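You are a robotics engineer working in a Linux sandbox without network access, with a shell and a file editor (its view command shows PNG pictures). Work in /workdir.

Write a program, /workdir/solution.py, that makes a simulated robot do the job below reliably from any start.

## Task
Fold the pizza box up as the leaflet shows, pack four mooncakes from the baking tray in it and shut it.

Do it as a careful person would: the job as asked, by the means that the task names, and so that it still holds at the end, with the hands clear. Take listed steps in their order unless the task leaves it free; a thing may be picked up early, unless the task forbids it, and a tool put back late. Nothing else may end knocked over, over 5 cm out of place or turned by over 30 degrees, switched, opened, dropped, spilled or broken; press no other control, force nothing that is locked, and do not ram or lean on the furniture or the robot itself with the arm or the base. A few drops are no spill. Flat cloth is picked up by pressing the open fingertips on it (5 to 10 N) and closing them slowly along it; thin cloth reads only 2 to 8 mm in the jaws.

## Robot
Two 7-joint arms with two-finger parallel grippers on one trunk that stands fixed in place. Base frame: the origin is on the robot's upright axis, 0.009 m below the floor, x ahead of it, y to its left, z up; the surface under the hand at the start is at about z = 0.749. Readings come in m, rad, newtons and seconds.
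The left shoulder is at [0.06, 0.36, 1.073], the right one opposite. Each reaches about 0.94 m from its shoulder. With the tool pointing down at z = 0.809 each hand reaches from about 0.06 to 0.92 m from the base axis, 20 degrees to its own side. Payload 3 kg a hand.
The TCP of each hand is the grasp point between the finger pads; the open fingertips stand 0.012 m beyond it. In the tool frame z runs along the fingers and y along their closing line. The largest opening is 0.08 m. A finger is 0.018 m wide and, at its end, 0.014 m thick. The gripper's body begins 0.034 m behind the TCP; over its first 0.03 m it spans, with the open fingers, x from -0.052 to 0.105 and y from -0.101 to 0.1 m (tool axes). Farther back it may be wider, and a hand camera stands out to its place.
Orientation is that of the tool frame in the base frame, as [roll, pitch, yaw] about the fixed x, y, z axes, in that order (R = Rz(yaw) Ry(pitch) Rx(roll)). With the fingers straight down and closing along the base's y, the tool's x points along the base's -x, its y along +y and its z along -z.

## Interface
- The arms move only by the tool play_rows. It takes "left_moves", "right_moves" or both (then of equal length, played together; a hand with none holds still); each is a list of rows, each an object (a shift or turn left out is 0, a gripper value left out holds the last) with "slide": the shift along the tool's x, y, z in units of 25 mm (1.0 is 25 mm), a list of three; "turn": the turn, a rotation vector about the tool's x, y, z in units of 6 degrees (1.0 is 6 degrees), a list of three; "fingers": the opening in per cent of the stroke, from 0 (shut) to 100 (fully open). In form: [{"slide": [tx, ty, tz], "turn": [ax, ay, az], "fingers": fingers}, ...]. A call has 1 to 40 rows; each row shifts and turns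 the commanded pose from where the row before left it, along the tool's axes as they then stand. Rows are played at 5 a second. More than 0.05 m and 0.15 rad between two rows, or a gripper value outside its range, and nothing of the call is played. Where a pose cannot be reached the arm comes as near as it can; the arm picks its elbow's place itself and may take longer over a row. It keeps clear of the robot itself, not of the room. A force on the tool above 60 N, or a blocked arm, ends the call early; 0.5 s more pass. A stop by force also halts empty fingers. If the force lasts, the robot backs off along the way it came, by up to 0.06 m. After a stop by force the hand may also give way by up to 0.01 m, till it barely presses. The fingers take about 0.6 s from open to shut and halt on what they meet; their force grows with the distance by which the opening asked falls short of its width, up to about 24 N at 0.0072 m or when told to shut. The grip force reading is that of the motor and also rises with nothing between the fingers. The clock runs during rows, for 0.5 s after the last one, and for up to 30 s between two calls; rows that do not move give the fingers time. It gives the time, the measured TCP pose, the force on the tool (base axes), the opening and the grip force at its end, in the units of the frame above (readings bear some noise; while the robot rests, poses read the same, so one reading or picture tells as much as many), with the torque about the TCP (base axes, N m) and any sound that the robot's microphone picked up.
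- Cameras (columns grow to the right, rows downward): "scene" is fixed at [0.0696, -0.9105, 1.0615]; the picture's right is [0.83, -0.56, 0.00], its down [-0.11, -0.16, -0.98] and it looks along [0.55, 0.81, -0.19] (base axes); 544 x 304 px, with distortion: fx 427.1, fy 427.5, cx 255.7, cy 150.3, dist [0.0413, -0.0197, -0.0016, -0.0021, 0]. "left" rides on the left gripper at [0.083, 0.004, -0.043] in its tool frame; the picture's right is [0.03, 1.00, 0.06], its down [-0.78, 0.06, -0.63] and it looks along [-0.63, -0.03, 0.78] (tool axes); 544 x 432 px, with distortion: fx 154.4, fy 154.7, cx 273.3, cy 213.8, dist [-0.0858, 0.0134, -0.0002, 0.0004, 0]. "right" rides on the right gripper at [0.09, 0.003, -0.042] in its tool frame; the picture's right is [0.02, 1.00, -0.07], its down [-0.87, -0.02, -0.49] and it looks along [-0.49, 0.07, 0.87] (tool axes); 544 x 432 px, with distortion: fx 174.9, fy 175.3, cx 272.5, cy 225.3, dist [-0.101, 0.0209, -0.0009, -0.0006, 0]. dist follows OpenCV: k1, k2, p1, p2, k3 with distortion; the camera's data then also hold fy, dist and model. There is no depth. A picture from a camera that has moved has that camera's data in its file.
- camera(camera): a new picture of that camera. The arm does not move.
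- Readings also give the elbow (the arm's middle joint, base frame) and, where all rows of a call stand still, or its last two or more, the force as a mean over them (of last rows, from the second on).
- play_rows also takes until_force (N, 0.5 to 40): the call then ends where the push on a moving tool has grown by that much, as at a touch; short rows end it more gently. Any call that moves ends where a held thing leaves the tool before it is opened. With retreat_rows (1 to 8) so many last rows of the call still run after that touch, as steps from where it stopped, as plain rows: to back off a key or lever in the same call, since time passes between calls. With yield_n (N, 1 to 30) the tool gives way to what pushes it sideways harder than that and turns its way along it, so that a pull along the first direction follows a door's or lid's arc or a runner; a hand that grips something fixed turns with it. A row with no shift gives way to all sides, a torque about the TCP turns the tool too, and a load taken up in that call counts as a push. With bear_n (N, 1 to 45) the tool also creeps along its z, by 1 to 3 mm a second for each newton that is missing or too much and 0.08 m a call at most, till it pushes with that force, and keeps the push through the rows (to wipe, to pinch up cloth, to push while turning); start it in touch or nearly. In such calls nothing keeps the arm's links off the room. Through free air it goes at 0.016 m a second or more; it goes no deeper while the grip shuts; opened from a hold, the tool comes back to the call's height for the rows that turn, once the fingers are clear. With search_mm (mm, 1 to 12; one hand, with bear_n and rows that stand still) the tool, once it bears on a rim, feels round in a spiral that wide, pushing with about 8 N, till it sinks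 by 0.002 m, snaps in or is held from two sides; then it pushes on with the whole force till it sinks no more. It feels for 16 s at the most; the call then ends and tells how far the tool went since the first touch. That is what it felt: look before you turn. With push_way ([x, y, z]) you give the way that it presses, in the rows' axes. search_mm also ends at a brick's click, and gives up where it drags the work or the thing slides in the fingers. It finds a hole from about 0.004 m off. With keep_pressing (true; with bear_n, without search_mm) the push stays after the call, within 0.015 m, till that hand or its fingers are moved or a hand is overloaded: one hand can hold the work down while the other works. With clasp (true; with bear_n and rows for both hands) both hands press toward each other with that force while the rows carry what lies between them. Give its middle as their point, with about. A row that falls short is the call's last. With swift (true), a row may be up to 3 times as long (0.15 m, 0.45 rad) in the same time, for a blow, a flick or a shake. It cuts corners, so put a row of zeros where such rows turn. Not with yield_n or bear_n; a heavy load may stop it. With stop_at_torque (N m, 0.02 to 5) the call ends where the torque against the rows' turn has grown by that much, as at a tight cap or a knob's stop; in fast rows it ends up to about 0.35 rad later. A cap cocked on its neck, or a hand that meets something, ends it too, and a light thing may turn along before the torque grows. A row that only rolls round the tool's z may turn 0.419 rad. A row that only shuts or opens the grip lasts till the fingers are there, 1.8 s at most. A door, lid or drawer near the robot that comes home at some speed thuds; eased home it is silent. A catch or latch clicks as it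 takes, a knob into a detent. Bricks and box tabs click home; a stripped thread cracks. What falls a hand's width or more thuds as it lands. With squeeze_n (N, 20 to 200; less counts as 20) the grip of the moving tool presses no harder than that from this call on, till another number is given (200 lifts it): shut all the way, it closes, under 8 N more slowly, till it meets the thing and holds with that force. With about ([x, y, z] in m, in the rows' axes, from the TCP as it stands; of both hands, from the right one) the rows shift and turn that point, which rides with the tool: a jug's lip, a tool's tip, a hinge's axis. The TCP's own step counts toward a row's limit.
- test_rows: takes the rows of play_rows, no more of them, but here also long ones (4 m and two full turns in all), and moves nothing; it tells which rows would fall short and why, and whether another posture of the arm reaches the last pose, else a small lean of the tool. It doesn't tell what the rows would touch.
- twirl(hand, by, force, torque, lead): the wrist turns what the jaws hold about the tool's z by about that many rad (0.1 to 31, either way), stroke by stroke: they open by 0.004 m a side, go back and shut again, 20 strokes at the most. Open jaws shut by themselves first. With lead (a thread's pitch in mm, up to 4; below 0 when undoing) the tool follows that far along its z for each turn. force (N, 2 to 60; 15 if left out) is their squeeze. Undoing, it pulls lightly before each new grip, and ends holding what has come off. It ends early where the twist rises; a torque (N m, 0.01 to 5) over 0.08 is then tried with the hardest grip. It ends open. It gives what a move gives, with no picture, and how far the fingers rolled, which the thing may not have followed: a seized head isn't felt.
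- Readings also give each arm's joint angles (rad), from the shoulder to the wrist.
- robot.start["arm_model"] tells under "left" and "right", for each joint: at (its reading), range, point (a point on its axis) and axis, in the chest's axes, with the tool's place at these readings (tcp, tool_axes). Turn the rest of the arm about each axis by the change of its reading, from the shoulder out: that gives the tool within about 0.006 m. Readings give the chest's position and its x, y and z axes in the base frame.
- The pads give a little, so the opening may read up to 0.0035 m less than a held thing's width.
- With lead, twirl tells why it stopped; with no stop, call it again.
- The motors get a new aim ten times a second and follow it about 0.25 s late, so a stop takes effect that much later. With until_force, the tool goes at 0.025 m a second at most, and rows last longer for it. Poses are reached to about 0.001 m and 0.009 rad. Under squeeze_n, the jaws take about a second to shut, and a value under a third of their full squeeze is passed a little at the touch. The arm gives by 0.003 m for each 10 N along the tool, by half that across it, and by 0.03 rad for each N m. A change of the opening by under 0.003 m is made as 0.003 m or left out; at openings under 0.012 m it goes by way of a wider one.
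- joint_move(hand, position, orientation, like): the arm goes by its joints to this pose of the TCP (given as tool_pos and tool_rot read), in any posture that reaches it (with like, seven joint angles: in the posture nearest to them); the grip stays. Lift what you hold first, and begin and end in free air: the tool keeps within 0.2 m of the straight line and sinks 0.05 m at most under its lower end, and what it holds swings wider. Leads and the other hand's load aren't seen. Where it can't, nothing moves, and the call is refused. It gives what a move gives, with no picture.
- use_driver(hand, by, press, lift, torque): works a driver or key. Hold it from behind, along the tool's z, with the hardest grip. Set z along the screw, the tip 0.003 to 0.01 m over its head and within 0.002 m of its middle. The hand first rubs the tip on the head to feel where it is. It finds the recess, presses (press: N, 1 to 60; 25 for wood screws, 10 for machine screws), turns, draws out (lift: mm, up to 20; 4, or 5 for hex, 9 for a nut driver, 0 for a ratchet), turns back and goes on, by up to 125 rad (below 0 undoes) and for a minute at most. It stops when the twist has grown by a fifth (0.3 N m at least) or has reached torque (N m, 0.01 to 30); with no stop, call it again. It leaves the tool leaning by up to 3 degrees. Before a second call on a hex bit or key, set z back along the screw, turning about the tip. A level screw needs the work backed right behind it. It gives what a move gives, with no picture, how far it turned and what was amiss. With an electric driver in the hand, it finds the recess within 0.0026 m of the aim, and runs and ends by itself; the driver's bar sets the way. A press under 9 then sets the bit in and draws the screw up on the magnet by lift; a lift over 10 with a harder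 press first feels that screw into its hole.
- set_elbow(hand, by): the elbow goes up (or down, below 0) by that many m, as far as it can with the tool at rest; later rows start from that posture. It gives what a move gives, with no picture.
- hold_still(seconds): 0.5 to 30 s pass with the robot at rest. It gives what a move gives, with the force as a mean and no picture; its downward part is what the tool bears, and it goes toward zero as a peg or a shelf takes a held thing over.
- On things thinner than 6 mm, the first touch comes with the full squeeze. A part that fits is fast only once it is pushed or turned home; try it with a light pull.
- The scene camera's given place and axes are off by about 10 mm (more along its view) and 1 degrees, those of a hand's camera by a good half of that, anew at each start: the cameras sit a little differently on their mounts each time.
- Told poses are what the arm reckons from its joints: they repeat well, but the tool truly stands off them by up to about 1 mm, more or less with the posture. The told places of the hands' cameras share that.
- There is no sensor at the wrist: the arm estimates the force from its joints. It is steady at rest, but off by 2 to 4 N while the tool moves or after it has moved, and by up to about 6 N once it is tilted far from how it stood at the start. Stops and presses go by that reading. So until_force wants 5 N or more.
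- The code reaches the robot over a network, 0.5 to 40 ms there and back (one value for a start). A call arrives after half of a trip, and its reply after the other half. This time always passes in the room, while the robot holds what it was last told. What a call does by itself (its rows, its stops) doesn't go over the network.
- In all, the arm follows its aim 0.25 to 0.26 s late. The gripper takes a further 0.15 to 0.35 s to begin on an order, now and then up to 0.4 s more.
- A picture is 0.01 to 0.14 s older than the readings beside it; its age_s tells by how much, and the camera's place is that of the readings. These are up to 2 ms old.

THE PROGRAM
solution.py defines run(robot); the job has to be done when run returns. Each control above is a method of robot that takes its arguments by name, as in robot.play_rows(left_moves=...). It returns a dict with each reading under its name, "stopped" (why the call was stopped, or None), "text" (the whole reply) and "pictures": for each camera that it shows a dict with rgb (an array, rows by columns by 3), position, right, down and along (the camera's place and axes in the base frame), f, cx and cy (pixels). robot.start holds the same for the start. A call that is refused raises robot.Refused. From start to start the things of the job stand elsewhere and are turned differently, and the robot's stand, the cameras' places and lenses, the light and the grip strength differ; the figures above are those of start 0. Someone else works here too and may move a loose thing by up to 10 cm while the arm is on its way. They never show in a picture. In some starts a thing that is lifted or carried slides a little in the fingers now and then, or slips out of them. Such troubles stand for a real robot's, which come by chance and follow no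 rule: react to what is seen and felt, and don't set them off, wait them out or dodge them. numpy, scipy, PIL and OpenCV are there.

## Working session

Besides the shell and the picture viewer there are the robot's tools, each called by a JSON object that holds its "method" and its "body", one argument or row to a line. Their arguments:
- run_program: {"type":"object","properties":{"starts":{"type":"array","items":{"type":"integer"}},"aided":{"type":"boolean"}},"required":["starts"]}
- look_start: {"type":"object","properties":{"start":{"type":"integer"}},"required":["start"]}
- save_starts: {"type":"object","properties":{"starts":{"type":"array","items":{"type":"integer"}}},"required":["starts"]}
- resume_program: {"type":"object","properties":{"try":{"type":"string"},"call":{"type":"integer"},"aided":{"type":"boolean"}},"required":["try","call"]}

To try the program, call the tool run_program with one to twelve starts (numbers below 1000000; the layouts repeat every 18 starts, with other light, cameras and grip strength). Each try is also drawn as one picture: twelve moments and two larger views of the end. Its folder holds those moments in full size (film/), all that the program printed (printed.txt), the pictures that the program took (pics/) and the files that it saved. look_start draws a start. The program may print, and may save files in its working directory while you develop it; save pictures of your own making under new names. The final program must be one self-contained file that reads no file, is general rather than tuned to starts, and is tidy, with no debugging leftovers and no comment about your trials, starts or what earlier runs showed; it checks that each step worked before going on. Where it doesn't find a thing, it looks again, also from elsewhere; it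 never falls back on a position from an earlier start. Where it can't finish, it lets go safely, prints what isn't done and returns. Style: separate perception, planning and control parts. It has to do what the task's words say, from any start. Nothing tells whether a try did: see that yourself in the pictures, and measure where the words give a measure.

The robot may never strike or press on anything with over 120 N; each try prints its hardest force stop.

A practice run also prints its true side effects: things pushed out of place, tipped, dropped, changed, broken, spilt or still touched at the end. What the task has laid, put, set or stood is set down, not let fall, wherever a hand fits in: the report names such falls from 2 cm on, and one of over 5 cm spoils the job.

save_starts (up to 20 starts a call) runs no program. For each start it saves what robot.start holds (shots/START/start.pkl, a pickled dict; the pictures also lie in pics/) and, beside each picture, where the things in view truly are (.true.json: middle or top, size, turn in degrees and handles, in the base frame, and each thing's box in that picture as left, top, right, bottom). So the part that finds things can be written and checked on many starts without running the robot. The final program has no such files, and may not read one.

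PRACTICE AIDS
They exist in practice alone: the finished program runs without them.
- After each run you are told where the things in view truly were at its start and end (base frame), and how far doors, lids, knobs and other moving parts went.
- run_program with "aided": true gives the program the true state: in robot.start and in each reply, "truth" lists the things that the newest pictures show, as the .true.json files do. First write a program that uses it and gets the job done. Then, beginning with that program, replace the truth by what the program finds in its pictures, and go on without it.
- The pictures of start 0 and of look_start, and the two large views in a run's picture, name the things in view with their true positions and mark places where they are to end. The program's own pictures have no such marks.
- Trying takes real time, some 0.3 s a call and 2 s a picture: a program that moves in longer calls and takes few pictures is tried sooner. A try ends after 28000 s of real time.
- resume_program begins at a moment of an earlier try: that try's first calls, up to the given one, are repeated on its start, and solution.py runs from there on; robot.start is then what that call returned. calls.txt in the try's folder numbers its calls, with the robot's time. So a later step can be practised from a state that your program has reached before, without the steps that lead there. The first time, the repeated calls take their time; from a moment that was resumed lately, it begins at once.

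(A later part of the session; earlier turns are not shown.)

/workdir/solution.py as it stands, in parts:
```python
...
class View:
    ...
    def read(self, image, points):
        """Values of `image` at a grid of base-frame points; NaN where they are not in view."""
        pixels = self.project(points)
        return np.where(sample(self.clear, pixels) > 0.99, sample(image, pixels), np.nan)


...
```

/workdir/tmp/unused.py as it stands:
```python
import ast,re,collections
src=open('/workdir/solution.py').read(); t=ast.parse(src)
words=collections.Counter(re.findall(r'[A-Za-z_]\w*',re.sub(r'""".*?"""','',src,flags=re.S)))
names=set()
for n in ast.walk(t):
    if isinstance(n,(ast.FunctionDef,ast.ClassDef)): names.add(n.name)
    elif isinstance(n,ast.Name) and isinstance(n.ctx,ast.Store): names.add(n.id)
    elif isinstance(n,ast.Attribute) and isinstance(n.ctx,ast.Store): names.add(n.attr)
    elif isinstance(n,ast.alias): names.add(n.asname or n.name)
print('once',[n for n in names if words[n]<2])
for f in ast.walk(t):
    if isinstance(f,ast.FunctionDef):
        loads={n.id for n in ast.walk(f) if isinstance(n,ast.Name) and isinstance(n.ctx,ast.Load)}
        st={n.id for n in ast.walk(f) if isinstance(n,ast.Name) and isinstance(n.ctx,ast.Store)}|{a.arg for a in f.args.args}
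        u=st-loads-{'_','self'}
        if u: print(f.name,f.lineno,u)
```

```bash
cd /workdir && ls src old && wc -l src/*.py && grep -n "lag\|snug" src/*.py && sed -n '/def crease_sides/,/^def /p' src/steps.py
```

```text
old:
dry.py
kin.py
src1
src_057
src_084
src_095
src_099
src_102
src_104

src:
control.py
dev.py
geometry.py
job.py
model.py
perception.py
planning.py
steps.py
  377 src/control.py
   99 src/dev.py
   97 src/geometry.py
  153 src/job.py
  143 src/model.py
  298 src/perception.py
  336 src/planning.py
  493 src/steps.py
 1996 total
src/control.py:30:    def lag(self, hand):
src/control.py:36:        if np.linalg.norm(self.lag(hand)) > 2.2:
src/control.py:126:            if self.lag(hand)[2] > 1.3:
src/control.py:222:    def lag(self, hand):
src/control.py:223:        return self.arms.lag(hand) @ self.box.frame[:3, :3]
src/dev.py:34:    log(s.n,h[0],f(apply(inverse(B)@a.pose(h),TIP)),'e',f(R@a.lag(h),1),'F',f(R@a.reading[h+'_ft_force']),'w%.1f/%.1f'%(a.opening(h),a.reading[h+'_finger_force']) if 0.7<a.reading[h+'_finger_force'] and a.opening(h)>5 else 'w%.0f'%a.opening(h),ang(s),*ex)
src/dev.py:89:    if d>0.4: log(a.robot.n,'POSTURE',h,'%.2f -> %.2f'%(d,np.abs(p-a.joints(h)).max()),'lag %.1f'%np.linalg.norm(a.lag(h)))
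src/planning.py:197:    def lag(self, hand):
src/steps.py:114:    free = work.lag(LEFT)[1]
src/steps.py:116:    snug = 205.0 - np.clip(1.5 * (3.2 + work.lag(LEFT)[1] - free), 0.0, 4.0)
src/steps.py:117:    work.go(LEFT, [lever(angle, snug) for angle in np.arange(0.0, 45.1, 1.5)], 60)
src/steps.py:119:    work.go(LEFT, [lever(angle, snug) for angle in range(42, 16, -3)] + [lever(17, 225)], 60)
def crease_sides(work):
    """Holds the far side down and levers the rest up, so that a finger gets under the near side."""
    def press(z):
        return tool((10, 108, z), 90, 8, 90, tip=(8, 0, 12))

    def lever(angle, along):
        out, z = on_arc(angle, along)
        return tool((-10, HALF_WIDTH - out, z), 180, min(1.2 * angle, 50), -90, tip=(0, 14, 12))

    def scoop(out, z):
        return tool((-50, HALF_WIDTH - out, z), 180, 35, -90, tip=(0, -30, 12))

    def held(tilt, angle):
        y, z = HALF_WIDTH * (1 - 2 * cos(tilt)), SKIN + 2 * HALF_WIDTH * sin(tilt)
        point = (-50, y - 28 * cos(angle), z + 28 * sin(angle))
        return tool(point, 180, 90 - angle, -90, tip=(0, 0, 0)) @ turn("y", -10)

    work.reach(LEFT, tool((-150, -20, 190), 180), FULL_OPENING, 38.0)
    work.reach(RIGHT, tool((170, 70, 170), 90), FULL_OPENING, 40.0)
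    look_at_blank(work)
    work.go(RIGHT, [shift(150) @ press(100), press(20)])
    work.go(LEFT, [shift(-100, 0, 100) @ lever(0, 220), shift(z=10) @ lever(0, 180)], opening=0.0)
    work.feel_table(LEFT, CARD)
    work.go(LEFT, [shift(z=10) @ lever(0, 220)], 100)
    work.go(RIGHT, [press(-9)], 40)
    work.go(LEFT, [shift(z=1) @ lever(0, along) for along in (220, 215)], 20)
    free = work.lag(LEFT)[1]
    work.go(LEFT, [shift(z=1) @ lever(0, 212), lever(0, 205)], 20)
    snug = 205.0 - np.clip(1.5 * (3.2 + work.lag(LEFT)[1] - free), 0.0, 4.0)
    work.go(LEFT, [lever(angle, snug) for angle in np.arange(0.0, 45.1, 1.5)], 60)
    work.wait(3.0)
    work.go(LEFT, [lever(angle, snug) for angle in range(42, 16, -3)] + [lever(17, 225)], 60)
    work.go(LEFT, [scoop(232, 60), scoop(222, 9)], 100, opening=60.0)
    work.go(LEFT, [scoop(203, 9), scoop(199, 22), scoop(189, 52), held(20, 55)], 50)
    try:
        work.pinch(LEFT, "near side")
    finally:
        work.go(RIGHT, [press(10), press(70)], 60)
    work.go(LEFT, [held(tilt, 65 - tilt / 2) for tilt in (15, 10, 4)], 60)
    work.go(LEFT, [held(1, 65)], 12)
    work.expect({"near side": 63.0, "far side": 18.0})


def raise_far_side(work):
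```

```bash
cd /workdir && ./mk.py && python3 -c "import ast;ast.parse(open('solution.py').read())" && cat src/job.py && cat lg lk mk.py
```

```text
# ---------------------------------------------------------------------------
# The job
# ---------------------------------------------------------------------------

ROUGH_TABLE = 740.0
PARKED = {LEFT: tool((490, 330, 1030), 180), RIGHT: tool((490, -560, 1030), 180)}


def persist(step, *arguments):
    """Does a step, and begins it anew where it has not had its effect."""
    for _ in range(2):
        with contextlib.suppress(Missed):
            return step(*arguments)
    return step(*arguments)


class Job:
    def __init__(self, robot):
        self.kinematics = {hand: Kinematics(robot.start, hand) for hand in HANDS}
        self.arms = Arms(robot, self.kinematics)
        self.eyes = Eyes(self.arms, robot.start["pictures"])
        self.table = self.scene = self.crust = self.work = None

    def stages(self):
        sides = [(raise_far_side,), (raise_near_side,)]
        ears = [(fold_front_ear, NEAR), (fold_front_ear, FAR)]
        walls = [(raise_front,), (lock_front,)]
        closing = [(raise_lid,), (visit_slots,), (shut_lid,)]
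        return [
            ("find the things", self.survey),
            ("crease the sides", lambda: persist(self.begin, sides + ears + walls)),
            ("raise the sides", lambda: self.do(sides)),
            ("fold the front ears in", lambda: self.do(ears)),
            ("raise the front wall", lambda: self.perform(walls, 1)),
            ("lock the inner wall", lambda: lock_front(self.work)),
            ("fold the back ears in", lambda: self.perform([(fold_back_ear, FAR), (fold_back_ear, NEAR)])),
            ("crease the back wall and the far wing", lambda: self.perform([(crease_back,)])),
            ("crease the near wing", lambda: self.perform([(crease_near_wing,)])),
            ("crease the flap", lambda: self.perform([(crease_flap,), (lay_lid_down,)])),
            ("square the wings", lambda: self.perform([(square_wing, FAR), (square_wing, NEAR)])),
            ("raise the back wall", lambda: self.perform(closing, 1)),
            ("pack the cakes", self.pack),
            ("shut the lid", lambda: shut_lid(self.work)),
            ("check", self.check),
        ]

    def find_blank(self):
        """Rough frame of the blank, from where the hands are or else from other places."""
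        views = [self.eyes.view(hand) for hand in HANDS]
        for y in (-250.0, -450.0, -50.0):
            frame, score = search_blank(views, ROUGH_TABLE)
            if score > 0.45:
                return frame
            self.arms.reach(LEFT, PARKED[LEFT])
            views.append(self.eyes.look_at(RIGHT, (540.0, y, ROUGH_TABLE), 180, 18, 360))
        raise Failed("the blank was not found")

    def survey(self):
        """Finds the table, the blank, the leaflet and the tray, and how the cameras sit on the hands."""
        arms, eyes, frame = self.arms, self.eyes, self.find_blank()
        arms.reach(LEFT, PARKED[LEFT])
        x, y, _ = apply(frame, (-40, 0, 0))
        arms.reach(RIGHT, tool((np.clip(530.0, x - 50, x + 50), y, ROUGH_TABLE + 45), 190), 0.0)
        top = arms.feel_down(RIGHT, 65.0)
        if top is None:
            raise Failed("nothing was felt where the blank should be")
        self.table = top - CARD
        arms.move({RIGHT: [shift(z=100) @ arms.aim[RIGHT]]})
        y = frame[1, 3]
        views = [eyes.look_at(RIGHT, (535.0, y - 70, self.table), *sight)
                 for sight in ((350, 5, 270), (270, 15, 330), (130, 15, 290), (180, 18, 350))]
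        views.append(eyes.look_at(RIGHT, (800.0, -100.0, self.table + 100), 180, 55, 350))
        arms.reach(RIGHT, PARKED[RIGHT])
        views += [eyes.view(RIGHT), eyes.look_at(LEFT, (560.0, y + 370, self.table), 180, 20, 330),
                  eyes.look_at(LEFT, (760.0, 0.0, self.table + 100), 165, 55, 380)]
        views += [eyes.look_at(LEFT, (510.0, max(y - 20, -200.0), self.table), *sight)
                  for sight in ((20, 10, 260), (90, 25, 330), (170, 20, 330))]
        box, share = fit_outline(views, Box(search_blank(views, self.table)[0]), {"x": 20.0, "y": 20.0, "yaw": 5.0},
                                 list(eyes.corrections.values()))
        if share < 0.8:
            raise Failed("the blank does not look the same from all sides")
        leaflet, score = search_leaflet(views, self.table)
        if score < 0.45:
            raise Failed("the leaflet was not found")
        edges = [search_table_edge(views, self.table, 0.0, PLAN[..., 0] < box.frame[0, 3]),
                 search_table_edge(views, self.table, 90.0, PLAN[..., 1] < box.frame[1, 3] - 350.0)]
        if edges[0][1] < 0.3:
            raise Failed("the table's edge was not found")
        cakes = search_batch(views, self.table)
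        above = eyes.look_at(LEFT, (*np.median(cakes, axis=0), self.table), 180, 10, 280)
        tray, score, tray_half = search_tray([above], self.table, cakes)
        if score < 0.3:
            raise Failed("the baking tray was not found")
        self.scene = Scene([edge for edge, score in edges if score > 0.3], leaflet, tray, tray_half)
        self.crust = measure_crust(above, self.table, cakes)
        self.work = Bench(arms, eyes, box)

    def begin(self, following):
        """Slides the flat blank to where there is room to crease it and for the following steps, and creases it."""
        work = self.work
        goal = choose_place(self.kinematics, self.scene, work, [(crease_sides,)] + following, held=False)
        for _ in range(5):
            if np.any(np.abs(place_of(work.box.frame) - place_of(goal)) > (7.0, 12.0, 2.5)):
                with contextlib.suppress(Missed):
                    slide_blank(work, *plan_slide(self.kinematics, self.scene, work.box, goal))
        crease_sides(work)

    def do(self, steps):
        for step, *arguments in steps:
            persist(step, self.work, *arguments)

    def perform(self, steps, count=None):
        """Takes the held box to where the steps have room, and does the first `count` of them."""
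        work = self.work
        goal = choose_place(self.kinematics, self.scene, work, steps, held=True)
        if not np.allclose(work.box.frame, goal, atol=0.01):
            work.carry([shift(z=4) @ blend(work.box.frame, goal, share) for share in (0.0,) + QUARTERS] + [goal])
        self.do(steps[:count])

    def pack(self):
        self.work.grip(LEFT, 30.0)
        self.work.by(LEFT, (0, 0, 110))
        Packer(self.work, self.scene, self.crust).pack()

    def check(self):
        work = self.work
        work.by(RIGHT, (150, 0, 60))
        work.by(LEFT, (-20, 0, 50))
        work.reach(LEFT, tool((-60, -60, 150), 210), FULL_OPENING)
        work.look([LEFT], {"back": 3.0, "lid": 6.0})
        work.require(work.box.angles["back"] + work.box.angles["lid"] > 173.0, "the lid does not stay shut")

    def let_go(self):
        """Sets down what the hands hold, opens them and lifts them clear."""
        arms = self.arms
        for hand in (RIGHT, LEFT):
            with contextlib.suppress(Failed):
                if arms.holding[hand]:
                    arms.feel_down(hand, 60.0)
                arms.grip(hand, min(arms.opening(hand) + 20.0, FULL_OPENING))
                arms.move({hand: [shift(z=40) @ arms.aim[hand] @ shift(z=-60)]}, 60.0)


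def run(robot):
    job = Job(robot)
    stages = job.stages()
    for number, (_, stage) in enumerate(stages):
        try:
            stage()
        except (Failed, robot.Refused) as problem:
            job.let_go()
            print("Stopped: %s.  Not done: %s." % (problem, "; ".join(name for name, _ in stages[number:])))
            return
#!/bin/bash
# lg run from to
sed -n "/== $2 /,/== ${3:-999} /p" /workdir/runs/$(ls /workdir/runs | grep "^$1" | head -1)/log.txt | sed 's/ t0 / /; s/ y-\?0 / /; s/[A-Z]*~-\?[0-9]* \?//g; s/[LR]BE8[5-9] \?//g' | cut -c1-${4:-190}
#!/bin/bash
/workdir/lg $1 ${2:-6} ${3:-7} 230 | sed 's/[LR]BE-\?[0-9]* \?//g; s/\(BW\|LID\|LW\|RW\|FL\)-\?[0-9]* \?//g; s/\(LS\|RS\|LFE\|RFE\|FW\)\(88\|89\|90\|91\) //g' | cut -c1-${4:-130}
#!/usr/bin/env python3
"""mk.py [final | upto [rundir stage]] -> solution.py"""
import sys,glob,base64,pickle,os
src='\n\n'.join(open(f'src/{p}.py').read() for p in ['geometry','model','perception','planning','steps','control','job'])
if sys.argv[1:2]!=['final']:
    st=''
    if len(sys.argv)>2:
        b=open(f'runs/{sys.argv[2]}/mark_{sys.argv[3]}.pkl','rb').read(); st=base64.b64encode(b).decode(); print('resume',sys.argv[2],pickle.loads(b)['n'])
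    src+='\n\n'+open('src/dev.py').read()+f'\nSTATE={st!r}\nUPTO={sys.argv[1] if len(sys.argv)>1 else 99}\n'+(open('tmp/extra.py').read() if os.path.exists('tmp/extra.py') else '')
open('solution.py','w').write(src); compile(src,'s','exec')
```

{"method": "run_program", "body": {
  "starts": [211,212],
  "aided": true
}}

```text
start 211: the program ran to its end; ended at 768 s after 463 calls; force stops 0; side effects: none; picture: runs/108_start211/film.png
truly, at the start (base frame, m): pizza box middle [0.489, -0.173, 0.746], turned 174.0 degrees; mooncake middle [0.572, 0.177, 0.759], turned -54.0 degrees; pizza box inside top [0.488, -0.175, 0.747], turned 174.0 degrees; mooncake middle [0.525, 0.083, 0.759], turned -26.0 degrees; mooncake middle [0.614, 0.039, 0.759], turned -72.0 degrees; mooncake middle [0.623, 0.116, 0.759], turned -98.0 degrees; baking tray middle [0.586, 0.112, 0.751], turned -20.0 degrees; pizza box left side middle [0.594, -0.185, 0.746], turned to 0.0 degrees (shut 90.0, open 0.0); pizza box inner wall middle [0.507, -0.009, 0.746], turned to 0.0 degrees (shut 90.0, open 0.0); pizza box back wall middle [0.476, -0.283, 0.746], turned to -0.0 degrees (shut 90.0, open 0.0); pizza box left back ear middle [0.581, -0.294, 0.746], turned to 0.0 degrees (shut 90.0, open 0.0); pizza box wall top middle [0.504, -0.036, 0.746], turned to -0.0 degrees (shut 90.0, open 0.0); pizza box front wall middle [0.501, -0.063, 0.746], turned to -0.0 degrees (shut 90.0, open 0.0); pizza box left front ear middle [0.606, -0.073, 0.746], turned to -0.0 degrees (shut 90.0, open 0.0); pizza box right side middle [0.384, -0.161, 0.746], turned to 0.0 degrees (shut 90.0, open 0.0); pizza box right front ear middle [0.396, -0.05, 0.746], turned to -0.0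 degrees (shut 90.0, open 0.0)
truly, at the end (base frame, m): pizza box middle [0.485, -0.235, 0.746], turned -169.0 degrees; pizza box wall top middle [0.469, -0.152, 0.794], turned to 88.4 degrees (shut 90.0, open 0.0); pizza box lid middle [0.486, -0.24, 0.792], turned to 92.7 degrees (shut 90.0, open 0.0); pizza box right lid wing middle [0.412, -0.251, 0.773], turned to 96.6 degrees (shut 90.0, open 0.0); pizza box right side middle [0.405, -0.249, 0.77], turned to 90.6 degrees (shut 90.0, open 0.0); pizza box lid flap middle [0.471, -0.16, 0.769], turned to 87.3 degrees (shut 90.0, open 0.0); pizza box front wall middle [0.469, -0.149, 0.77], turned to 89.4 degrees (shut 90.0, open 0.0); pizza box back wall middle [0.501, -0.32, 0.77], turned to 89.1 degrees (shut 90.0, open 0.0); pizza box left side middle [0.565, -0.22, 0.77], turned to 89.4 degrees (shut 90.0, open 0.0); box leaflet middle [0.848, -0.337, 0.877], turned -111.0 degrees; baking tray middle [0.586, 0.112, 0.751], turned -20.0 degrees
truly, parts that move: pizza box left side turns from 90 (shut) to 0 (open) degrees: 0 at the start, 0 to 98.3 on the way, 89.4 at the end; pizza box inner wall turns from 90 (shut) to 0 (open) degrees: 0 at the start, 0 to 110.3 on the way, 90.8 at the end; pizza box back wall turns from 90 (shut) to 0 (open) degrees: -0 at the start, -0.3 to 90.5 on the way, 89.1 at the end; pizza box left back ear turns from 90 (shut) to 0 (open) degrees: 0 at the start, 0 to 158 on the way, 89.5 at the end; pizza box wall top turns from 90 (shut) to 0 (open) degrees: -0 at the start, -0 to 91.5 on the way, 88.4 at the end; pizza box front wall turns from 90 (shut) to 0 (open) degrees: -0 at the start, -0 to 90.7 on the way, 89.4 at the end; pizza box left front ear turns from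 90 (shut) to 0 (open) degrees: -0 at the start, -0 to 140.7 on the way, 89.6 at the end; pizza box right side turns from 90 (shut) to 0 (open) degrees: 0 at the start, 0 to 139.8 on the way, 90.6 at the end
done 463 LOOK 0.99 #1,-0,1 y0 BW=88(89) LID=93(93)

start 212: the program ran to its end; ended at 727 s after 435 calls; force stops 0; side effects: none; picture: runs/108_start212/film.png
truly, at the start (base frame, m): pizza box middle [0.641, -0.21, 0.741], turned 149.0 degrees; mooncake middle [0.538, 0.224, 0.755], turned -105.0 degrees; pizza box inside top [0.64, -0.212, 0.743], turned 149.0 degrees; mooncake middle [0.621, 0.114, 0.755], turned -56.0 degrees; mooncake middle [0.654, 0.172, 0.755], turned 60.0 degrees; mooncake middle [0.545, 0.114, 0.755], turned -53.0 degrees; pizza box back wall middle [0.584, -0.305, 0.741], turned to -0.0 degrees (shut 90.0, open 0.0); pizza box right back ear middle [0.494, -0.25, 0.741], turned to 0.0 degrees (shut 90.0, open 0.0); pizza box right side middle [0.55, -0.156, 0.741], turned to 0.0 degrees (shut 90.0, open 0.0); pizza box left back ear middle [0.674, -0.359, 0.741], turned to 0.0 degrees (shut 90.0, open 0.0); pizza box lid middle [0.529, -0.396, 0.741], turned to 0.0 degrees (shut 90.0, open 0.0); pizza box left side middle [0.731, -0.265, 0.741], turned to 0.0 degrees (shut 90.0, open 0.0); pizza box right lid wing middle [0.446, -0.349, 0.741], turned to 0.0 degrees (shut 90.0, open 0.0); pizza box front wall middle [0.698, -0.116, 0.741], turned to -0.0 degrees (shut 90.0, open 0.0); pizza box left lid wing middle [0.609, -0.448, 0.741], turned to 0.0 degrees (shut 90.0, open 0.0); baking tray middle [0.589, 0.157, 0.745], turned -106.0 degrees
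truly, at the end (base frame, m): pizza box middle [0.561, -0.176, 0.741], turned -169.0 degrees; pizza box wall top middle [0.546, -0.094, 0.789], turned to 89.6 degrees (shut 90.0, open 0.0); pizza box lid middle [0.563, -0.183, 0.787], turned to 94.3 degrees (shut 90.0, open 0.0); pizza box right lid wing middle [0.488, -0.195, 0.768], turned to 94.4 degrees (shut 90.0, open 0.0); pizza box right side middle [0.482, -0.191, 0.765], turned to 90.9 degrees (shut 90.0, open 0.0); pizza box inner wall middle [0.546, -0.098, 0.765], turned to 89.5 degrees (shut 90.0, open 0.0); pizza box lid flap middle [0.547, -0.102, 0.764], turned to 85.4 degrees (shut 90.0, open 0.0); pizza box front wall middle [0.545, -0.091, 0.765], turned to 89.4 degrees (shut 90.0, open 0.0); pizza box back wall middle [0.578, -0.262, 0.765], turned to 87.5 degrees (shut 90.0, open 0.0); pizza box left side middle [0.642, -0.16, 0.765], turned to 89.5 degrees (shut 90.0, open 0.0); baking tray middle [0.589, 0.157, 0.745], turned -106.0 degrees; box leaflet middle [0.958, -0.121, 0.872], turned -112.0 degrees
truly, parts that move: pizza box back wall turns from 90 (shut) to 0 (open) degrees: -0 at the start, -0.3 to 90.5 on the way, 87.5 at the end; pizza box right back ear turns from 90 (shut) to 0 (open) degrees: 0 at the start, -4.6 to 156.3 on the way, 89.5 at the end; pizza box right side turns from 90 (shut) to 0 (open) degrees: 0 at the start, 0 to 138.2 on the way, 90.9 at the end; pizza box left back ear turns from 90 (shut) to 0 (open) degrees: 0 at the start, 0 to 156.3 on the way, 89.4 at the end; pizza box lid turns from 90 (shut) to 0 (open) degrees: 0 at the start, -5.3 to 94.3 on the way, 94.3 at the end; pizza box left side turns from 90 (shut) to 0 (open) degrees: 0 at the start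, 0 to 98.7 on the way, 89.5 at the end; pizza box right lid wing turns from 90 (shut) to 0 (open) degrees: 0 at the start, 0 to 159.2 on the way, 94.4 at the end; pizza box front wall turns from 90 (shut) to 0 (open) degrees: -0 at the start, -0 to 90.6 on the way, 89.4 at the end
done 435 LOOK 0.99 #0,-0,1 y-0 BW=86(88) LID=92(94)
```

```bash
cd /workdir && grep "MISSED\|FAILED\|PACKED" runs/108_*/log.txt; ./mk.py final && python3 tmp/unused.py; awk 'length>120' solution.py | head; wc -l solution.py; grep -n "print(\|open(" solution.py; rm -rf old/src_108; cp -r src old/src_108
```

```text
runs/108_start211/log.txt:PACKED
runs/108_start211/log.txt:PACKED [28.6 27.5]
runs/108_start211/log.txt:PACKED [24.4 28.4] [ 26.  -28.9]
runs/108_start211/log.txt:PACKED [-32.8  26.7] [ 29.9 -29.7] [28.3 27.5]
runs/108_start211/log.txt:PACKED [-31.  -30.4] [-32.5  26.9] [28.6 27.6] [ 30.2 -29.6]
runs/108_start212/log.txt:PACKED
runs/108_start212/log.txt:PACKED [32.5 29.7]
runs/108_start212/log.txt:PACKED [ 32.7 -31.4] [24.7 31.3]
runs/108_start212/log.txt:PACKED [-33.4  26.2] [ 32.7 -31.6] [32.5 29.6]
runs/108_start212/log.txt:PACKED [-32.5  30.2] [-32.3 -31. ] [ 32.8 -31.6] [32.6 29.6]
once ['run']
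play 701 {'speed', 'spin'}
reach 717 {'swivel'}
carry 721 {'route'}
pinch 731 {'part'}
wait 735 {'seconds'}
feel_table 738 {'through', 'hand'}
lag 741 {'hand'}
look 752 {'hands', 'spread'}
verify 755 {'hand', 'spread', 'tolerance'}
require 759 {'problem', 'outcome', 'condition'}
play 800 {'spin'}
1909 solution.py
1908:            print("Stopped: %s.  Not done: %s." % (problem, "; ".join(name for name, _ in stages[number:])))
```

{"method": "run_program", "body": {
  "starts": [300,301,302,303,304,305,306,307,308,309,310,311]
}}

```text
start 300: the program ran to its end; ended at 838 s after 515 calls; force stops 0; side effects: none; picture: runs/109_start300/film.png
truly, at the start (base frame, m): pizza box middle [0.549, -0.17, 0.736], turned -159.0 degrees; mooncake middle [0.648, 0.081, 0.749], turned -164.0 degrees; pizza box inside top [0.549, -0.171, 0.738], turned -159.0 degrees; mooncake middle [0.596, 0.189, 0.749], turned 63.0 degrees; mooncake middle [0.697, 0.206, 0.749], turned 19.0 degrees; mooncake middle [0.559, 0.13, 0.749], turned 106.0 degrees; baking tray middle [0.632, 0.159, 0.741], turned 164.0 degrees; pizza box back wall middle [0.589, -0.273, 0.736], turned to -0.0 degrees (shut 90.0, open 0.0); pizza box left back ear middle [0.687, -0.234, 0.736], turned to 0.0 degrees (shut 90.0, open 0.0); pizza box left side middle [0.647, -0.131, 0.736], turned to 0.0 degrees (shut 90.0, open 0.0); pizza box left lid wing middle [0.718, -0.339, 0.736], turned to 0.0 degrees (shut 90.0, open 0.0); pizza box lid middle [0.627, -0.371, 0.736], turned to 0.0 degrees (shut 90.0, open 0.0); pizza box right back ear middle [0.491, -0.311, 0.736], turned to 0.0 degrees (shut 90.0, open 0.0); pizza box right side middle [0.45, -0.208, 0.736], turned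 to 0.0 degrees (shut 90.0, open 0.0); pizza box right lid wing middle [0.54, -0.409, 0.736], turned to 0.0 degrees (shut 90.0, open 0.0); blue tray middle [0.724, 0.579, 0.753], turned -78.0 degrees
truly, at the end (base frame, m): pizza box wall top middle [0.515, -0.119, 0.784], turned to 88.9 degrees (shut 90.0, open 0.0); pizza box lid middle [0.524, -0.209, 0.783], turned to 93.6 degrees (shut 90.0, open 0.0); pizza box right lid wing middle [0.449, -0.213, 0.764], turned to 94.6 degrees (shut 90.0, open 0.0); pizza box right side middle [0.442, -0.21, 0.76], turned to 90.4 degrees (shut 90.0, open 0.0); pizza box lid flap middle [0.516, -0.127, 0.762], turned to 86.1 degrees (shut 90.0, open 0.0); pizza box inner wall middle [0.516, -0.122, 0.761], turned to 90.3 degrees (shut 90.0, open 0.0); pizza box front wall middle [0.515, -0.115, 0.76], turned to 89.4 degrees (shut 90.0, open 0.0); pizza box back wall middle [0.532, -0.289, 0.76], turned to 87.5 degrees (shut 90.0, open 0.0); pizza box left side middle [0.605, -0.194, 0.76], turned to 89.4 degrees (shut 90.0, open 0.0); baking tray middle [0.632, 0.159, 0.741], turned 164.0 degrees
truly, parts that move: pizza box back wall turns from 90 (shut) to 0 (open) degrees: -0 at the start, -0.4 to 90.5 on the way, 87.5 at the end; pizza box left back ear turns from 90 (shut) to 0 (open) degrees: 0 at the start, 0 to 156.5 on the way, 89.4 at the end; pizza box left side turns from 90 (shut) to 0 (open) degrees: 0 at the start, 0 to 95.6 on the way, 89.4 at the end; pizza box left lid wing turns from 90 (shut) to 0 (open) degrees: 0 at the start, 0 to 157.5 on the way, 93.2 at the end; pizza box lid turns from 90 (shut) to 0 (open) degrees: 0 at the start, -1.9 to 93.6 on the way, 93.6 at the end; pizza box right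 back ear turns from 90 (shut) to 0 (open) degrees: 0 at the start, -4.4 to 157.5 on the way, 89.4 at the end; pizza box right side turns from 90 (shut) to 0 (open) degrees: 0 at the start, 0 to 137.7 on the way, 90.4 at the end; pizza box right lid wing turns from 90 (shut) to 0 (open) degrees: 0 at the start, 0 to 159.6 on the way, 94.6 at the end

start 301: the program ran to its end; ended at 746 s after 451 calls; force stops 0; side effects: none; picture: runs/109_start301/film.png
truly, at the start (base frame, m): pizza box middle [0.489, -0.173, 0.746], turned 174.0 degrees; mooncake middle [0.572, 0.177, 0.759], turned -54.0 degrees; pizza box inside top [0.488, -0.175, 0.747], turned 174.0 degrees; mooncake middle [0.525, 0.084, 0.759], turned -26.0 degrees; mooncake middle [0.614, 0.039, 0.759], turned -72.0 degrees; mooncake middle [0.623, 0.116, 0.759], turned -98.0 degrees; baking tray middle [0.586, 0.112, 0.751], turned -20.0 degrees; pizza box back wall middle [0.476, -0.283, 0.746], turned to -0.0 degrees (shut 90.0, open 0.0); pizza box right side middle [0.384, -0.161, 0.746], turned to 0.0 degrees (shut 90.0, open 0.0); pizza box left side middle [0.594, -0.185, 0.746], turned to 0.0 degrees (shut 90.0, open 0.0); pizza box right back ear middle [0.372, -0.271, 0.746], turned to 0.0 degrees (shut 90.0, open 0.0); pizza box left back ear middle [0.581, -0.294, 0.746], turned to 0.0 degrees (shut 90.0, open 0.0); pizza box front wall middle [0.501, -0.063, 0.746], turned to -0.0 degrees (shut 90.0, open 0.0); pizza box wall top middle [0.504, -0.036, 0.746], turned to -0.0 degrees (shut 90.0, open 0.0); pizza box right front ear middle [0.396, -0.049, 0.746], turned to -0.0 degrees (shut 90.0, open 0.0); pizza box left front ear middle [0.606, -0.073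, 0.746], turned to -0.0 degrees (shut 90.0, open 0.0)
truly, at the end (base frame, m): pizza box middle [0.483, -0.236, 0.746], turned -171.0 degrees; pizza box wall top middle [0.47, -0.154, 0.794], turned to 89.2 degrees (shut 90.0, open 0.0); pizza box lid middle [0.484, -0.243, 0.793], turned to 93.2 degrees (shut 90.0, open 0.0); pizza box right lid wing middle [0.409, -0.252, 0.774], turned to 94.0 degrees (shut 90.0, open 0.0); pizza box lid flap middle [0.471, -0.162, 0.773], turned to 86.4 degrees (shut 90.0, open 0.0); pizza box right side middle [0.403, -0.249, 0.77], turned to 91.5 degrees (shut 90.0, open 0.0); pizza box front wall middle [0.469, -0.15, 0.77], turned to 89.4 degrees (shut 90.0, open 0.0); pizza box back wall middle [0.497, -0.323, 0.77], turned to 87.4 degrees (shut 90.0, open 0.0); pizza box left side middle [0.564, -0.223, 0.77], turned to 89.3 degrees (shut 90.0, open 0.0); box leaflet middle [0.848, -0.337, 0.877], turned -111.0 degrees; baking tray middle [0.586, 0.112, 0.751], turned -20.0 degrees
truly, parts that move: pizza box back wall turns from 90 (shut) to 0 (open) degrees: -0 at the start, -0.4 to 90.5 on the way, 87.4 at the end; pizza box right side turns from 90 (shut) to 0 (open) degrees: 0 at the start, 0 to 138.6 on the way, 91.5 at the end; pizza box left side turns from 90 (shut) to 0 (open) degrees: 0 at the start, 0 to 98.8 on the way, 89.3 at the end; pizza box right back ear turns from 90 (shut) to 0 (open) degrees: 0 at the start, -5.1 to 157.7 on the way, 89.5 at the end; pizza box left back ear turns from 90 (shut) to 0 (open) degrees: 0 at the start, 0 to 157.4 on the way, 89.4 at the end; pizza box front wall turns from 90 (shut) to 0 (open) degrees: -0 at the start, -0 to 90.7 on the way, 89.4 at the end;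 pizza box wall top turns from 90 (shut) to 0 (open) degrees: -0 at the start, -0 to 96.4 on the way, 89.2 at the end; pizza box right front ear turns from 90 (shut) to 0 (open) degrees: -0 at the start, -5 to 137.5 on the way, 89.6 at the end

start 302: the program ran to its end; ended at 749 s after 444 calls; force stops 0; side effects: none; picture: runs/109_start302/film.png
truly, at the start (base frame, m): pizza box middle [0.641, -0.21, 0.741], turned 149.0 degrees; mooncake middle [0.538, 0.224, 0.755], turned -105.0 degrees; pizza box inside top [0.64, -0.212, 0.743], turned 149.0 degrees; mooncake middle [0.621, 0.114, 0.755], turned -56.0 degrees; mooncake middle [0.654, 0.172, 0.755], turned 60.0 degrees; mooncake middle [0.545, 0.114, 0.755], turned -53.0 degrees; baking tray middle [0.589, 0.157, 0.745], turned -106.0 degrees; pizza box right side middle [0.55, -0.156, 0.741], turned to 0.0 degrees (shut 90.0, open 0.0); pizza box right back ear middle [0.494, -0.25, 0.741], turned to 0.0 degrees (shut 90.0, open 0.0); pizza box back wall middle [0.584, -0.305, 0.741], turned to -0.0 degrees (shut 90.0, open 0.0); pizza box right front ear middle [0.609, -0.06, 0.741], turned to -0.0 degrees (shut 90.0, open 0.0); pizza box right lid wing middle [0.446, -0.349, 0.741], turned to 0.0 degrees (shut 90.0, open 0.0); pizza box front wall middle [0.698, -0.116, 0.741], turned to -0.0 degrees (shut 90.0, open 0.0); pizza box lid middle [0.529, -0.396, 0.741], turned to 0.0 degrees (shut 90.0, open 0.0); pizza box wall top middle [0.712, -0.092, 0.741], turned to -0.0 degrees (shut 90.0, open 0.0); pizza box left side middle [0.731, -0.265, 0.741], turned to 0.0 degrees (shut 90.0, open 0.0)
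truly, at the end (base frame, m): pizza box middle [0.532, -0.202, 0.741], turned 166.0 degrees; pizza box wall top middle [0.552, -0.121, 0.789], turned to 89.8 degrees (shut 90.0, open 0.0); pizza box lid middle [0.53, -0.209, 0.788], turned to 93.1 degrees (shut 90.0, open 0.0); pizza box right lid wing middle [0.458, -0.188, 0.769], turned to 95.2 degrees (shut 90.0, open 0.0); pizza box lid flap middle [0.55, -0.129, 0.767], turned to 86.7 degrees (shut 90.0, open 0.0); pizza box right side middle [0.453, -0.183, 0.765], turned to 89.6 degrees (shut 90.0, open 0.0); pizza box inner wall middle [0.551, -0.125, 0.765], turned to 89.4 degrees (shut 90.0, open 0.0); pizza box front wall middle [0.552, -0.118, 0.765], turned to 89.4 degrees (shut 90.0, open 0.0); pizza box back wall middle [0.511, -0.287, 0.765], turned to 87.7 degrees (shut 90.0, open 0.0); pizza box left side middle [0.611, -0.221, 0.765], turned to 89.3 degrees (shut 90.0, open 0.0); baking tray middle [0.589, 0.157, 0.745], turned -106.0 degrees
truly, parts that move: pizza box right side turns from 90 (shut) to 0 (open) degrees: 0 at the start, 0 to 139.2 on the way, 89.6 at the end; pizza box right back ear turns from 90 (shut) to 0 (open) degrees: 0 at the start, -6.8 to 159.4 on the way, 89.4 at the end; pizza box back wall turns from 90 (shut) to 0 (open) degrees: -0 at the start, -0.4 to 90.5 on the way, 87.7 at the end; pizza box right front ear turns from 90 (shut) to 0 (open) degrees: -0 at the start, -6.7 to 139.7 on the way, 89.6 at the end; pizza box right lid wing turns from 90 (shut) to 0 (open) degrees: 0 at the start, 0 to 160.6 on the way, 95.2 at the end; pizza box front wall turns from 90 (shut) to 0 (open) degrees: -0 at the start, -0 to 90.7 on the way, 89.4 at the end; pizza box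 lid turns from 90 (shut) to 0 (open) degrees: 0 at the start, -5.3 to 93.1 on the way, 93.1 at the end; pizza box wall top turns from 90 (shut) to 0 (open) degrees: -0 at the start, -0 to 97.5 on the way, 89.8 at the end

start 303: the program ran to its end; ended at 765 s after 454 calls; force stops 0; side effects: none; picture: runs/109_start303/film.png
truly, at the start (base frame, m): pizza box middle [0.459, -0.28, 0.74], turned 167.0 degrees; mooncake middle [0.383, 0.006, 0.754], turned 45.0 degrees; pizza box inside top [0.458, -0.281, 0.742], turned 167.0 degrees; mooncake middle [0.483, 0.022, 0.754], turned -43.0 degrees; mooncake middle [0.364, 0.099, 0.754], turned 12.0 degrees; mooncake middle [0.438, 0.097, 0.754], turned 51.0 degrees; pizza box front wall middle [0.484, -0.172, 0.74], turned to -0.0 degrees (shut 90.0, open 0.0); pizza box left side middle [0.561, -0.304, 0.74], turned to 0.0 degrees (shut 90.0, open 0.0); pizza box right side middle [0.356, -0.256, 0.74], turned to 0.0 degrees (shut 90.0, open 0.0); pizza box back wall middle [0.433, -0.388, 0.74], turned to -0.0 degrees (shut 90.0, open 0.0); pizza box wall top middle [0.49, -0.145, 0.74], turned to -0.0 degrees (shut 90.0, open 0.0); pizza box left front ear middle [0.587, -0.194, 0.74], turned to -0.0 degrees (shut 90.0, open 0.0); pizza box right front ear middle [0.381, -0.146, 0.74], turned to -0.0 degrees (shut 90.0, open 0.0); pizza box inner wall middle [0.496, -0.119, 0.74], turned to 0.0 degrees (shut 90.0, open 0.0); pizza box left back ear middle [0.536, -0.411, 0.74], turned to 0.0 degrees (shut 90.0, open 0.0); pizza box right back ear middle [0.331, -0.363, 0.74], turned to 0.0 degrees (shut 90.0, open 0.0)
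truly, at the end (base frame, m): pizza box middle [0.525, -0.207, 0.74], turned 165.0 degrees; pizza box wall top middle [0.546, -0.126, 0.788], turned to 89.6 degrees (shut 90.0, open 0.0); pizza box lid middle [0.523, -0.214, 0.785], turned to 94.5 degrees (shut 90.0, open 0.0); pizza box right lid wing middle [0.451, -0.192, 0.767], turned to 95.1 degrees (shut 90.0, open 0.0); pizza box right side middle [0.446, -0.186, 0.764], turned to 90.2 degrees (shut 90.0, open 0.0); pizza box inner wall middle [0.545, -0.13, 0.765], turned to 89.6 degrees (shut 90.0, open 0.0); pizza box lid flap middle [0.544, -0.134, 0.763], turned to 85.1 degrees (shut 90.0, open 0.0); pizza box front wall middle [0.547, -0.123, 0.764], turned to 89.4 degrees (shut 90.0, open 0.0); pizza box back wall middle [0.502, -0.292, 0.764], turned to 87.5 degrees (shut 90.0, open 0.0); pizza box left side middle [0.604, -0.228, 0.764], turned to 89.5 degrees (shut 90.0, open 0.0); baking tray middle [0.426, 0.062, 0.745], turned 100.0 degrees; box leaflet middle [0.832, -0.152, 0.871], turned -76.0 degrees
truly, parts that move: pizza box front wall turns from 90 (shut) to 0 (open) degrees: -0 at the start, -0 to 90.7 on the way, 89.4 at the end; pizza box left side turns from 90 (shut) to 0 (open) degrees: 0 at the start, -0.1 to 97.4 on the way, 89.5 at the end; pizza box right side turns from 90 (shut) to 0 (open) degrees: 0 at the start, 0 to 139.6 on the way, 90.2 at the end; pizza box back wall turns from 90 (shut) to 0 (open) degrees: -0 at the start, -0.6 to 90.5 on the way, 87.5 at the end; pizza box wall top turns from 90 (shut) to 0 (open) degrees: -0 at the start, -0 to 97.4 on the way, 89.6 at the end; pizza box left front ear turns from 90 (shut) to 0 (open) degrees: -0 at the start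, -0 to 138.7 on the way, 89.6 at the end; pizza box right front ear turns from 90 (shut) to 0 (open) degrees: -0 at the start, -7 to 138.9 on the way, 89.6 at the end; pizza box inner wall turns from 90 (shut) to 0 (open) degrees: 0 at the start, 0 to 110 on the way, 89.6 at the end

start 304: the program ran to its end; ended at 754 s after 448 calls; force stops 0; side effects: none; picture: runs/109_start304/film.png
truly, at the start (base frame, m): pizza box middle [0.491, -0.081, 0.75], turned 171.0 degrees; mooncake middle [0.617, 0.208, 0.764], turned 54.0 degrees; pizza box inside top [0.49, -0.083, 0.751], turned 171.0 degrees; mooncake middle [0.537, 0.237, 0.764], turned -169.0 degrees; mooncake middle [0.64, 0.281, 0.764], turned 94.0 degrees; mooncake middle [0.566, 0.328, 0.764], turned -151.0 degrees; baking tray middle [0.586, 0.26, 0.754], turned 59.0 degrees; pizza box right side middle [0.386, -0.065, 0.75], turned to 0.0 degrees (shut 90.0, open 0.0); pizza box right front ear middle [0.404, 0.046, 0.75], turned to -0.0 degrees (shut 90.0, open 0.0); pizza box front wall middle [0.508, 0.028, 0.75], turned to -0.0 degrees (shut 90.0, open 0.0); pizza box wall top middle [0.512, 0.055, 0.75], turned to -0.0 degrees (shut 90.0, open 0.0); pizza box right back ear middle [0.37, -0.174, 0.75], turned to 0.0 degrees (shut 90.0, open 0.0); pizza box inner wall middle [0.516, 0.082, 0.75], turned to 0.0 degrees (shut 90.0, open 0.0); pizza box back wall middle [0.474, -0.191, 0.75], turned to -0.0 degrees (shut 90.0, open 0.0); pizza box left side middle [0.595, -0.098, 0.75], turned to 0.0 degrees (shut 90.0, open 0.0); pizza box left front ear middle [0.612, 0.014, 0.75], turned to -0.0 degrees (shut 90.0, open 0.0)
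truly, at the end (base frame, m): pizza box wall top middle [0.527, -0.107, 0.798], turned to 89.9 degrees (shut 90.0, open 0.0); pizza box lid middle [0.545, -0.196, 0.796], turned to 93.6 degrees (shut 90.0, open 0.0); pizza box right lid wing middle [0.47, -0.208, 0.777], turned to 94.0 degrees (shut 90.0, open 0.0); pizza box right side middle [0.464, -0.205, 0.774], turned to 91.3 degrees (shut 90.0, open 0.0); pizza box lid flap middle [0.529, -0.115, 0.775], turned to 86.1 degrees (shut 90.0, open 0.0); pizza box inner wall middle [0.528, -0.111, 0.774], turned to 89.2 degrees (shut 90.0, open 0.0); pizza box front wall middle [0.526, -0.104, 0.774], turned to 89.4 degrees (shut 90.0, open 0.0); pizza box back wall middle [0.561, -0.275, 0.774], turned to 87.6 degrees (shut 90.0, open 0.0); pizza box left side middle [0.624, -0.173, 0.774], turned to 89.4 degrees (shut 90.0, open 0.0); box leaflet middle [0.879, -0.048, 0.881], turned -89.0 degrees; baking tray middle [0.586, 0.26, 0.754], turned 59.0 degrees
truly, parts that move: pizza box right side turns from 90 (shut) to 0 (open) degrees: 0 at the start, 0 to 138.9 on the way, 91.3 at the end; pizza box right front ear turns from 90 (shut) to 0 (open) degrees: -0 at the start, -6.3 to 139.6 on the way, 89.6 at the end; pizza box front wall turns from 90 (shut) to 0 (open) degrees: -0 at the start, -0 to 90.7 on the way, 89.4 at the end; pizza box wall top turns from 90 (shut) to 0 (open) degrees: -0 at the start, -0 to 97.4 on the way, 89.9 at the end; pizza box right back ear turns from 90 (shut) to 0 (open) degrees: 0 at the start, -6.5 to 157.5 on the way, 89.5 at the end; pizza box inner wall turns from 90 (shut) to 0 (open) degrees: 0 at the start, 0 to 108.2 on the way, 89.2 at the end; pizza box back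 wall turns from 90 (shut) to 0 (open) degrees: -0 at the start, -0.3 to 90.5 on the way, 87.6 at the end; pizza box left side turns from 90 (shut) to 0 (open) degrees: 0 at the start, 0 to 97.9 on the way, 89.4 at the end

start 305: the program ran to its end; ended at 771 s after 457 calls; force stops 0; side effects: none; picture: runs/109_start305/film.png
truly, at the start (base frame, m): pizza box middle [0.475, -0.211, 0.733], turned 158.0 degrees; mooncake middle [0.516, 0.1, 0.747], turned 127.0 degrees; pizza box inside top [0.475, -0.212, 0.735], turned 158.0 degrees; mooncake middle [0.599, 0.137, 0.747], turned 167.0 degrees; mooncake middle [0.475, 0.16, 0.747], turned -22.0 degrees; mooncake middle [0.553, 0.19, 0.747], turned 155.0 degrees; blue tray middle [0.535, 0.512, 0.752], turned -89.0 degrees; baking tray middle [0.529, 0.162, 0.738], turned -66.0 degrees; pizza box left side middle [0.573, -0.25, 0.733], turned to 0.0 degrees (shut 90.0, open 0.0); pizza box left front ear middle [0.615, -0.146, 0.733], turned to -0.0 degrees (shut 90.0, open 0.0); box leaflet middle [0.865, -0.121, 0.864], turned -88.0 degrees; pizza box left back ear middle [0.532, -0.352, 0.733], turned to 0.0 degrees (shut 90.0, open 0.0); pizza box front wall middle [0.517, -0.108, 0.733], turned to -0.0 degrees (shut 90.0, open 0.0); pizza box wall top middle [0.527, -0.082, 0.733], turned to -0.0 degrees (shut 90.0, open 0.0); pizza box back wall middle [0.434, -0.313, 0.733], turned to -0.0 degrees (shut 90.0, open 0.0); pizza box inner wall middle [0.537, -0.057, 0.733], turned to 0.0 degrees (shut 90.0, open 0.0)
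truly, at the end (base frame, m): pizza box inside top [0.496, -0.227, 0.735], turned -172.0 degrees; pizza box wall top middle [0.485, -0.142, 0.781], turned to 88.3 degrees (shut 90.0, open 0.0); pizza box lid middle [0.497, -0.232, 0.778], turned to 94.5 degrees (shut 90.0, open 0.0); pizza box right lid wing middle [0.422, -0.24, 0.76], turned to 94.3 degrees (shut 90.0, open 0.0); pizza box right side middle [0.416, -0.236, 0.757], turned to 91.4 degrees (shut 90.0, open 0.0); pizza box inner wall middle [0.485, -0.146, 0.758], turned to 90.9 degrees (shut 90.0, open 0.0); pizza box lid flap middle [0.486, -0.15, 0.756], turned to 85.1 degrees (shut 90.0, open 0.0); pizza box front wall middle [0.484, -0.139, 0.757], turned to 89.4 degrees (shut 90.0, open 0.0); pizza box back wall middle [0.508, -0.312, 0.757], turned to 87.5 degrees (shut 90.0, open 0.0); pizza box right back ear middle [0.454, -0.315, 0.756], turned to 89.5 degrees (shut 90.0, open 0.0); pizza box left side middle [0.577, -0.214, 0.757], turned to 89.5 degrees (shut 90.0, open 0.0); baking tray middle [0.529, 0.162, 0.738], turned -66.0 degrees; box leaflet middle [0.865, -0.121, 0.864], turned -88.0 degrees
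truly, parts that move: pizza box left side turns from 90 (shut) to 0 (open) degrees: 0 at the start, 0 to 97.2 on the way, 89.5 at the end; pizza box left front ear turns from 90 (shut) to 0 (open) degrees: -0 at the start, -0 to 140.4 on the way, 89.6 at the end; pizza box left back ear turns from 90 (shut) to 0 (open) degrees: 0 at the start, 0 to 156.9 on the way, 89.6 at the end; pizza box front wall turns from 90 (shut) to 0 (open) degrees: -0 at the start, -0 to 90.7 on the way, 89.4 at the end; pizza box wall top turns from 90 (shut) to 0 (open) degrees: -0 at the start, -0 to 96.3 on the way, 88.3 at the end; pizza box back wall turns from 90 (shut) to 0 (open) degrees: -0 at the start, -0.3 to 90.5 on the way, 87.5 at the end; pizza box inner wall turns from 90 (shut) to 0 (open) degrees: 0 at the start, 0 to 108.5 on the way, 90.9 at the end; pizza box right side turns from 90 (shut) to 0 (open) degrees: 0 at the start, 0 to 139.5 on the way, 91.4 at the end

start 306: the program ran to its end; ended at 785 s after 467 calls; force stops 0; side effects: none; picture: runs/109_start306/film.png
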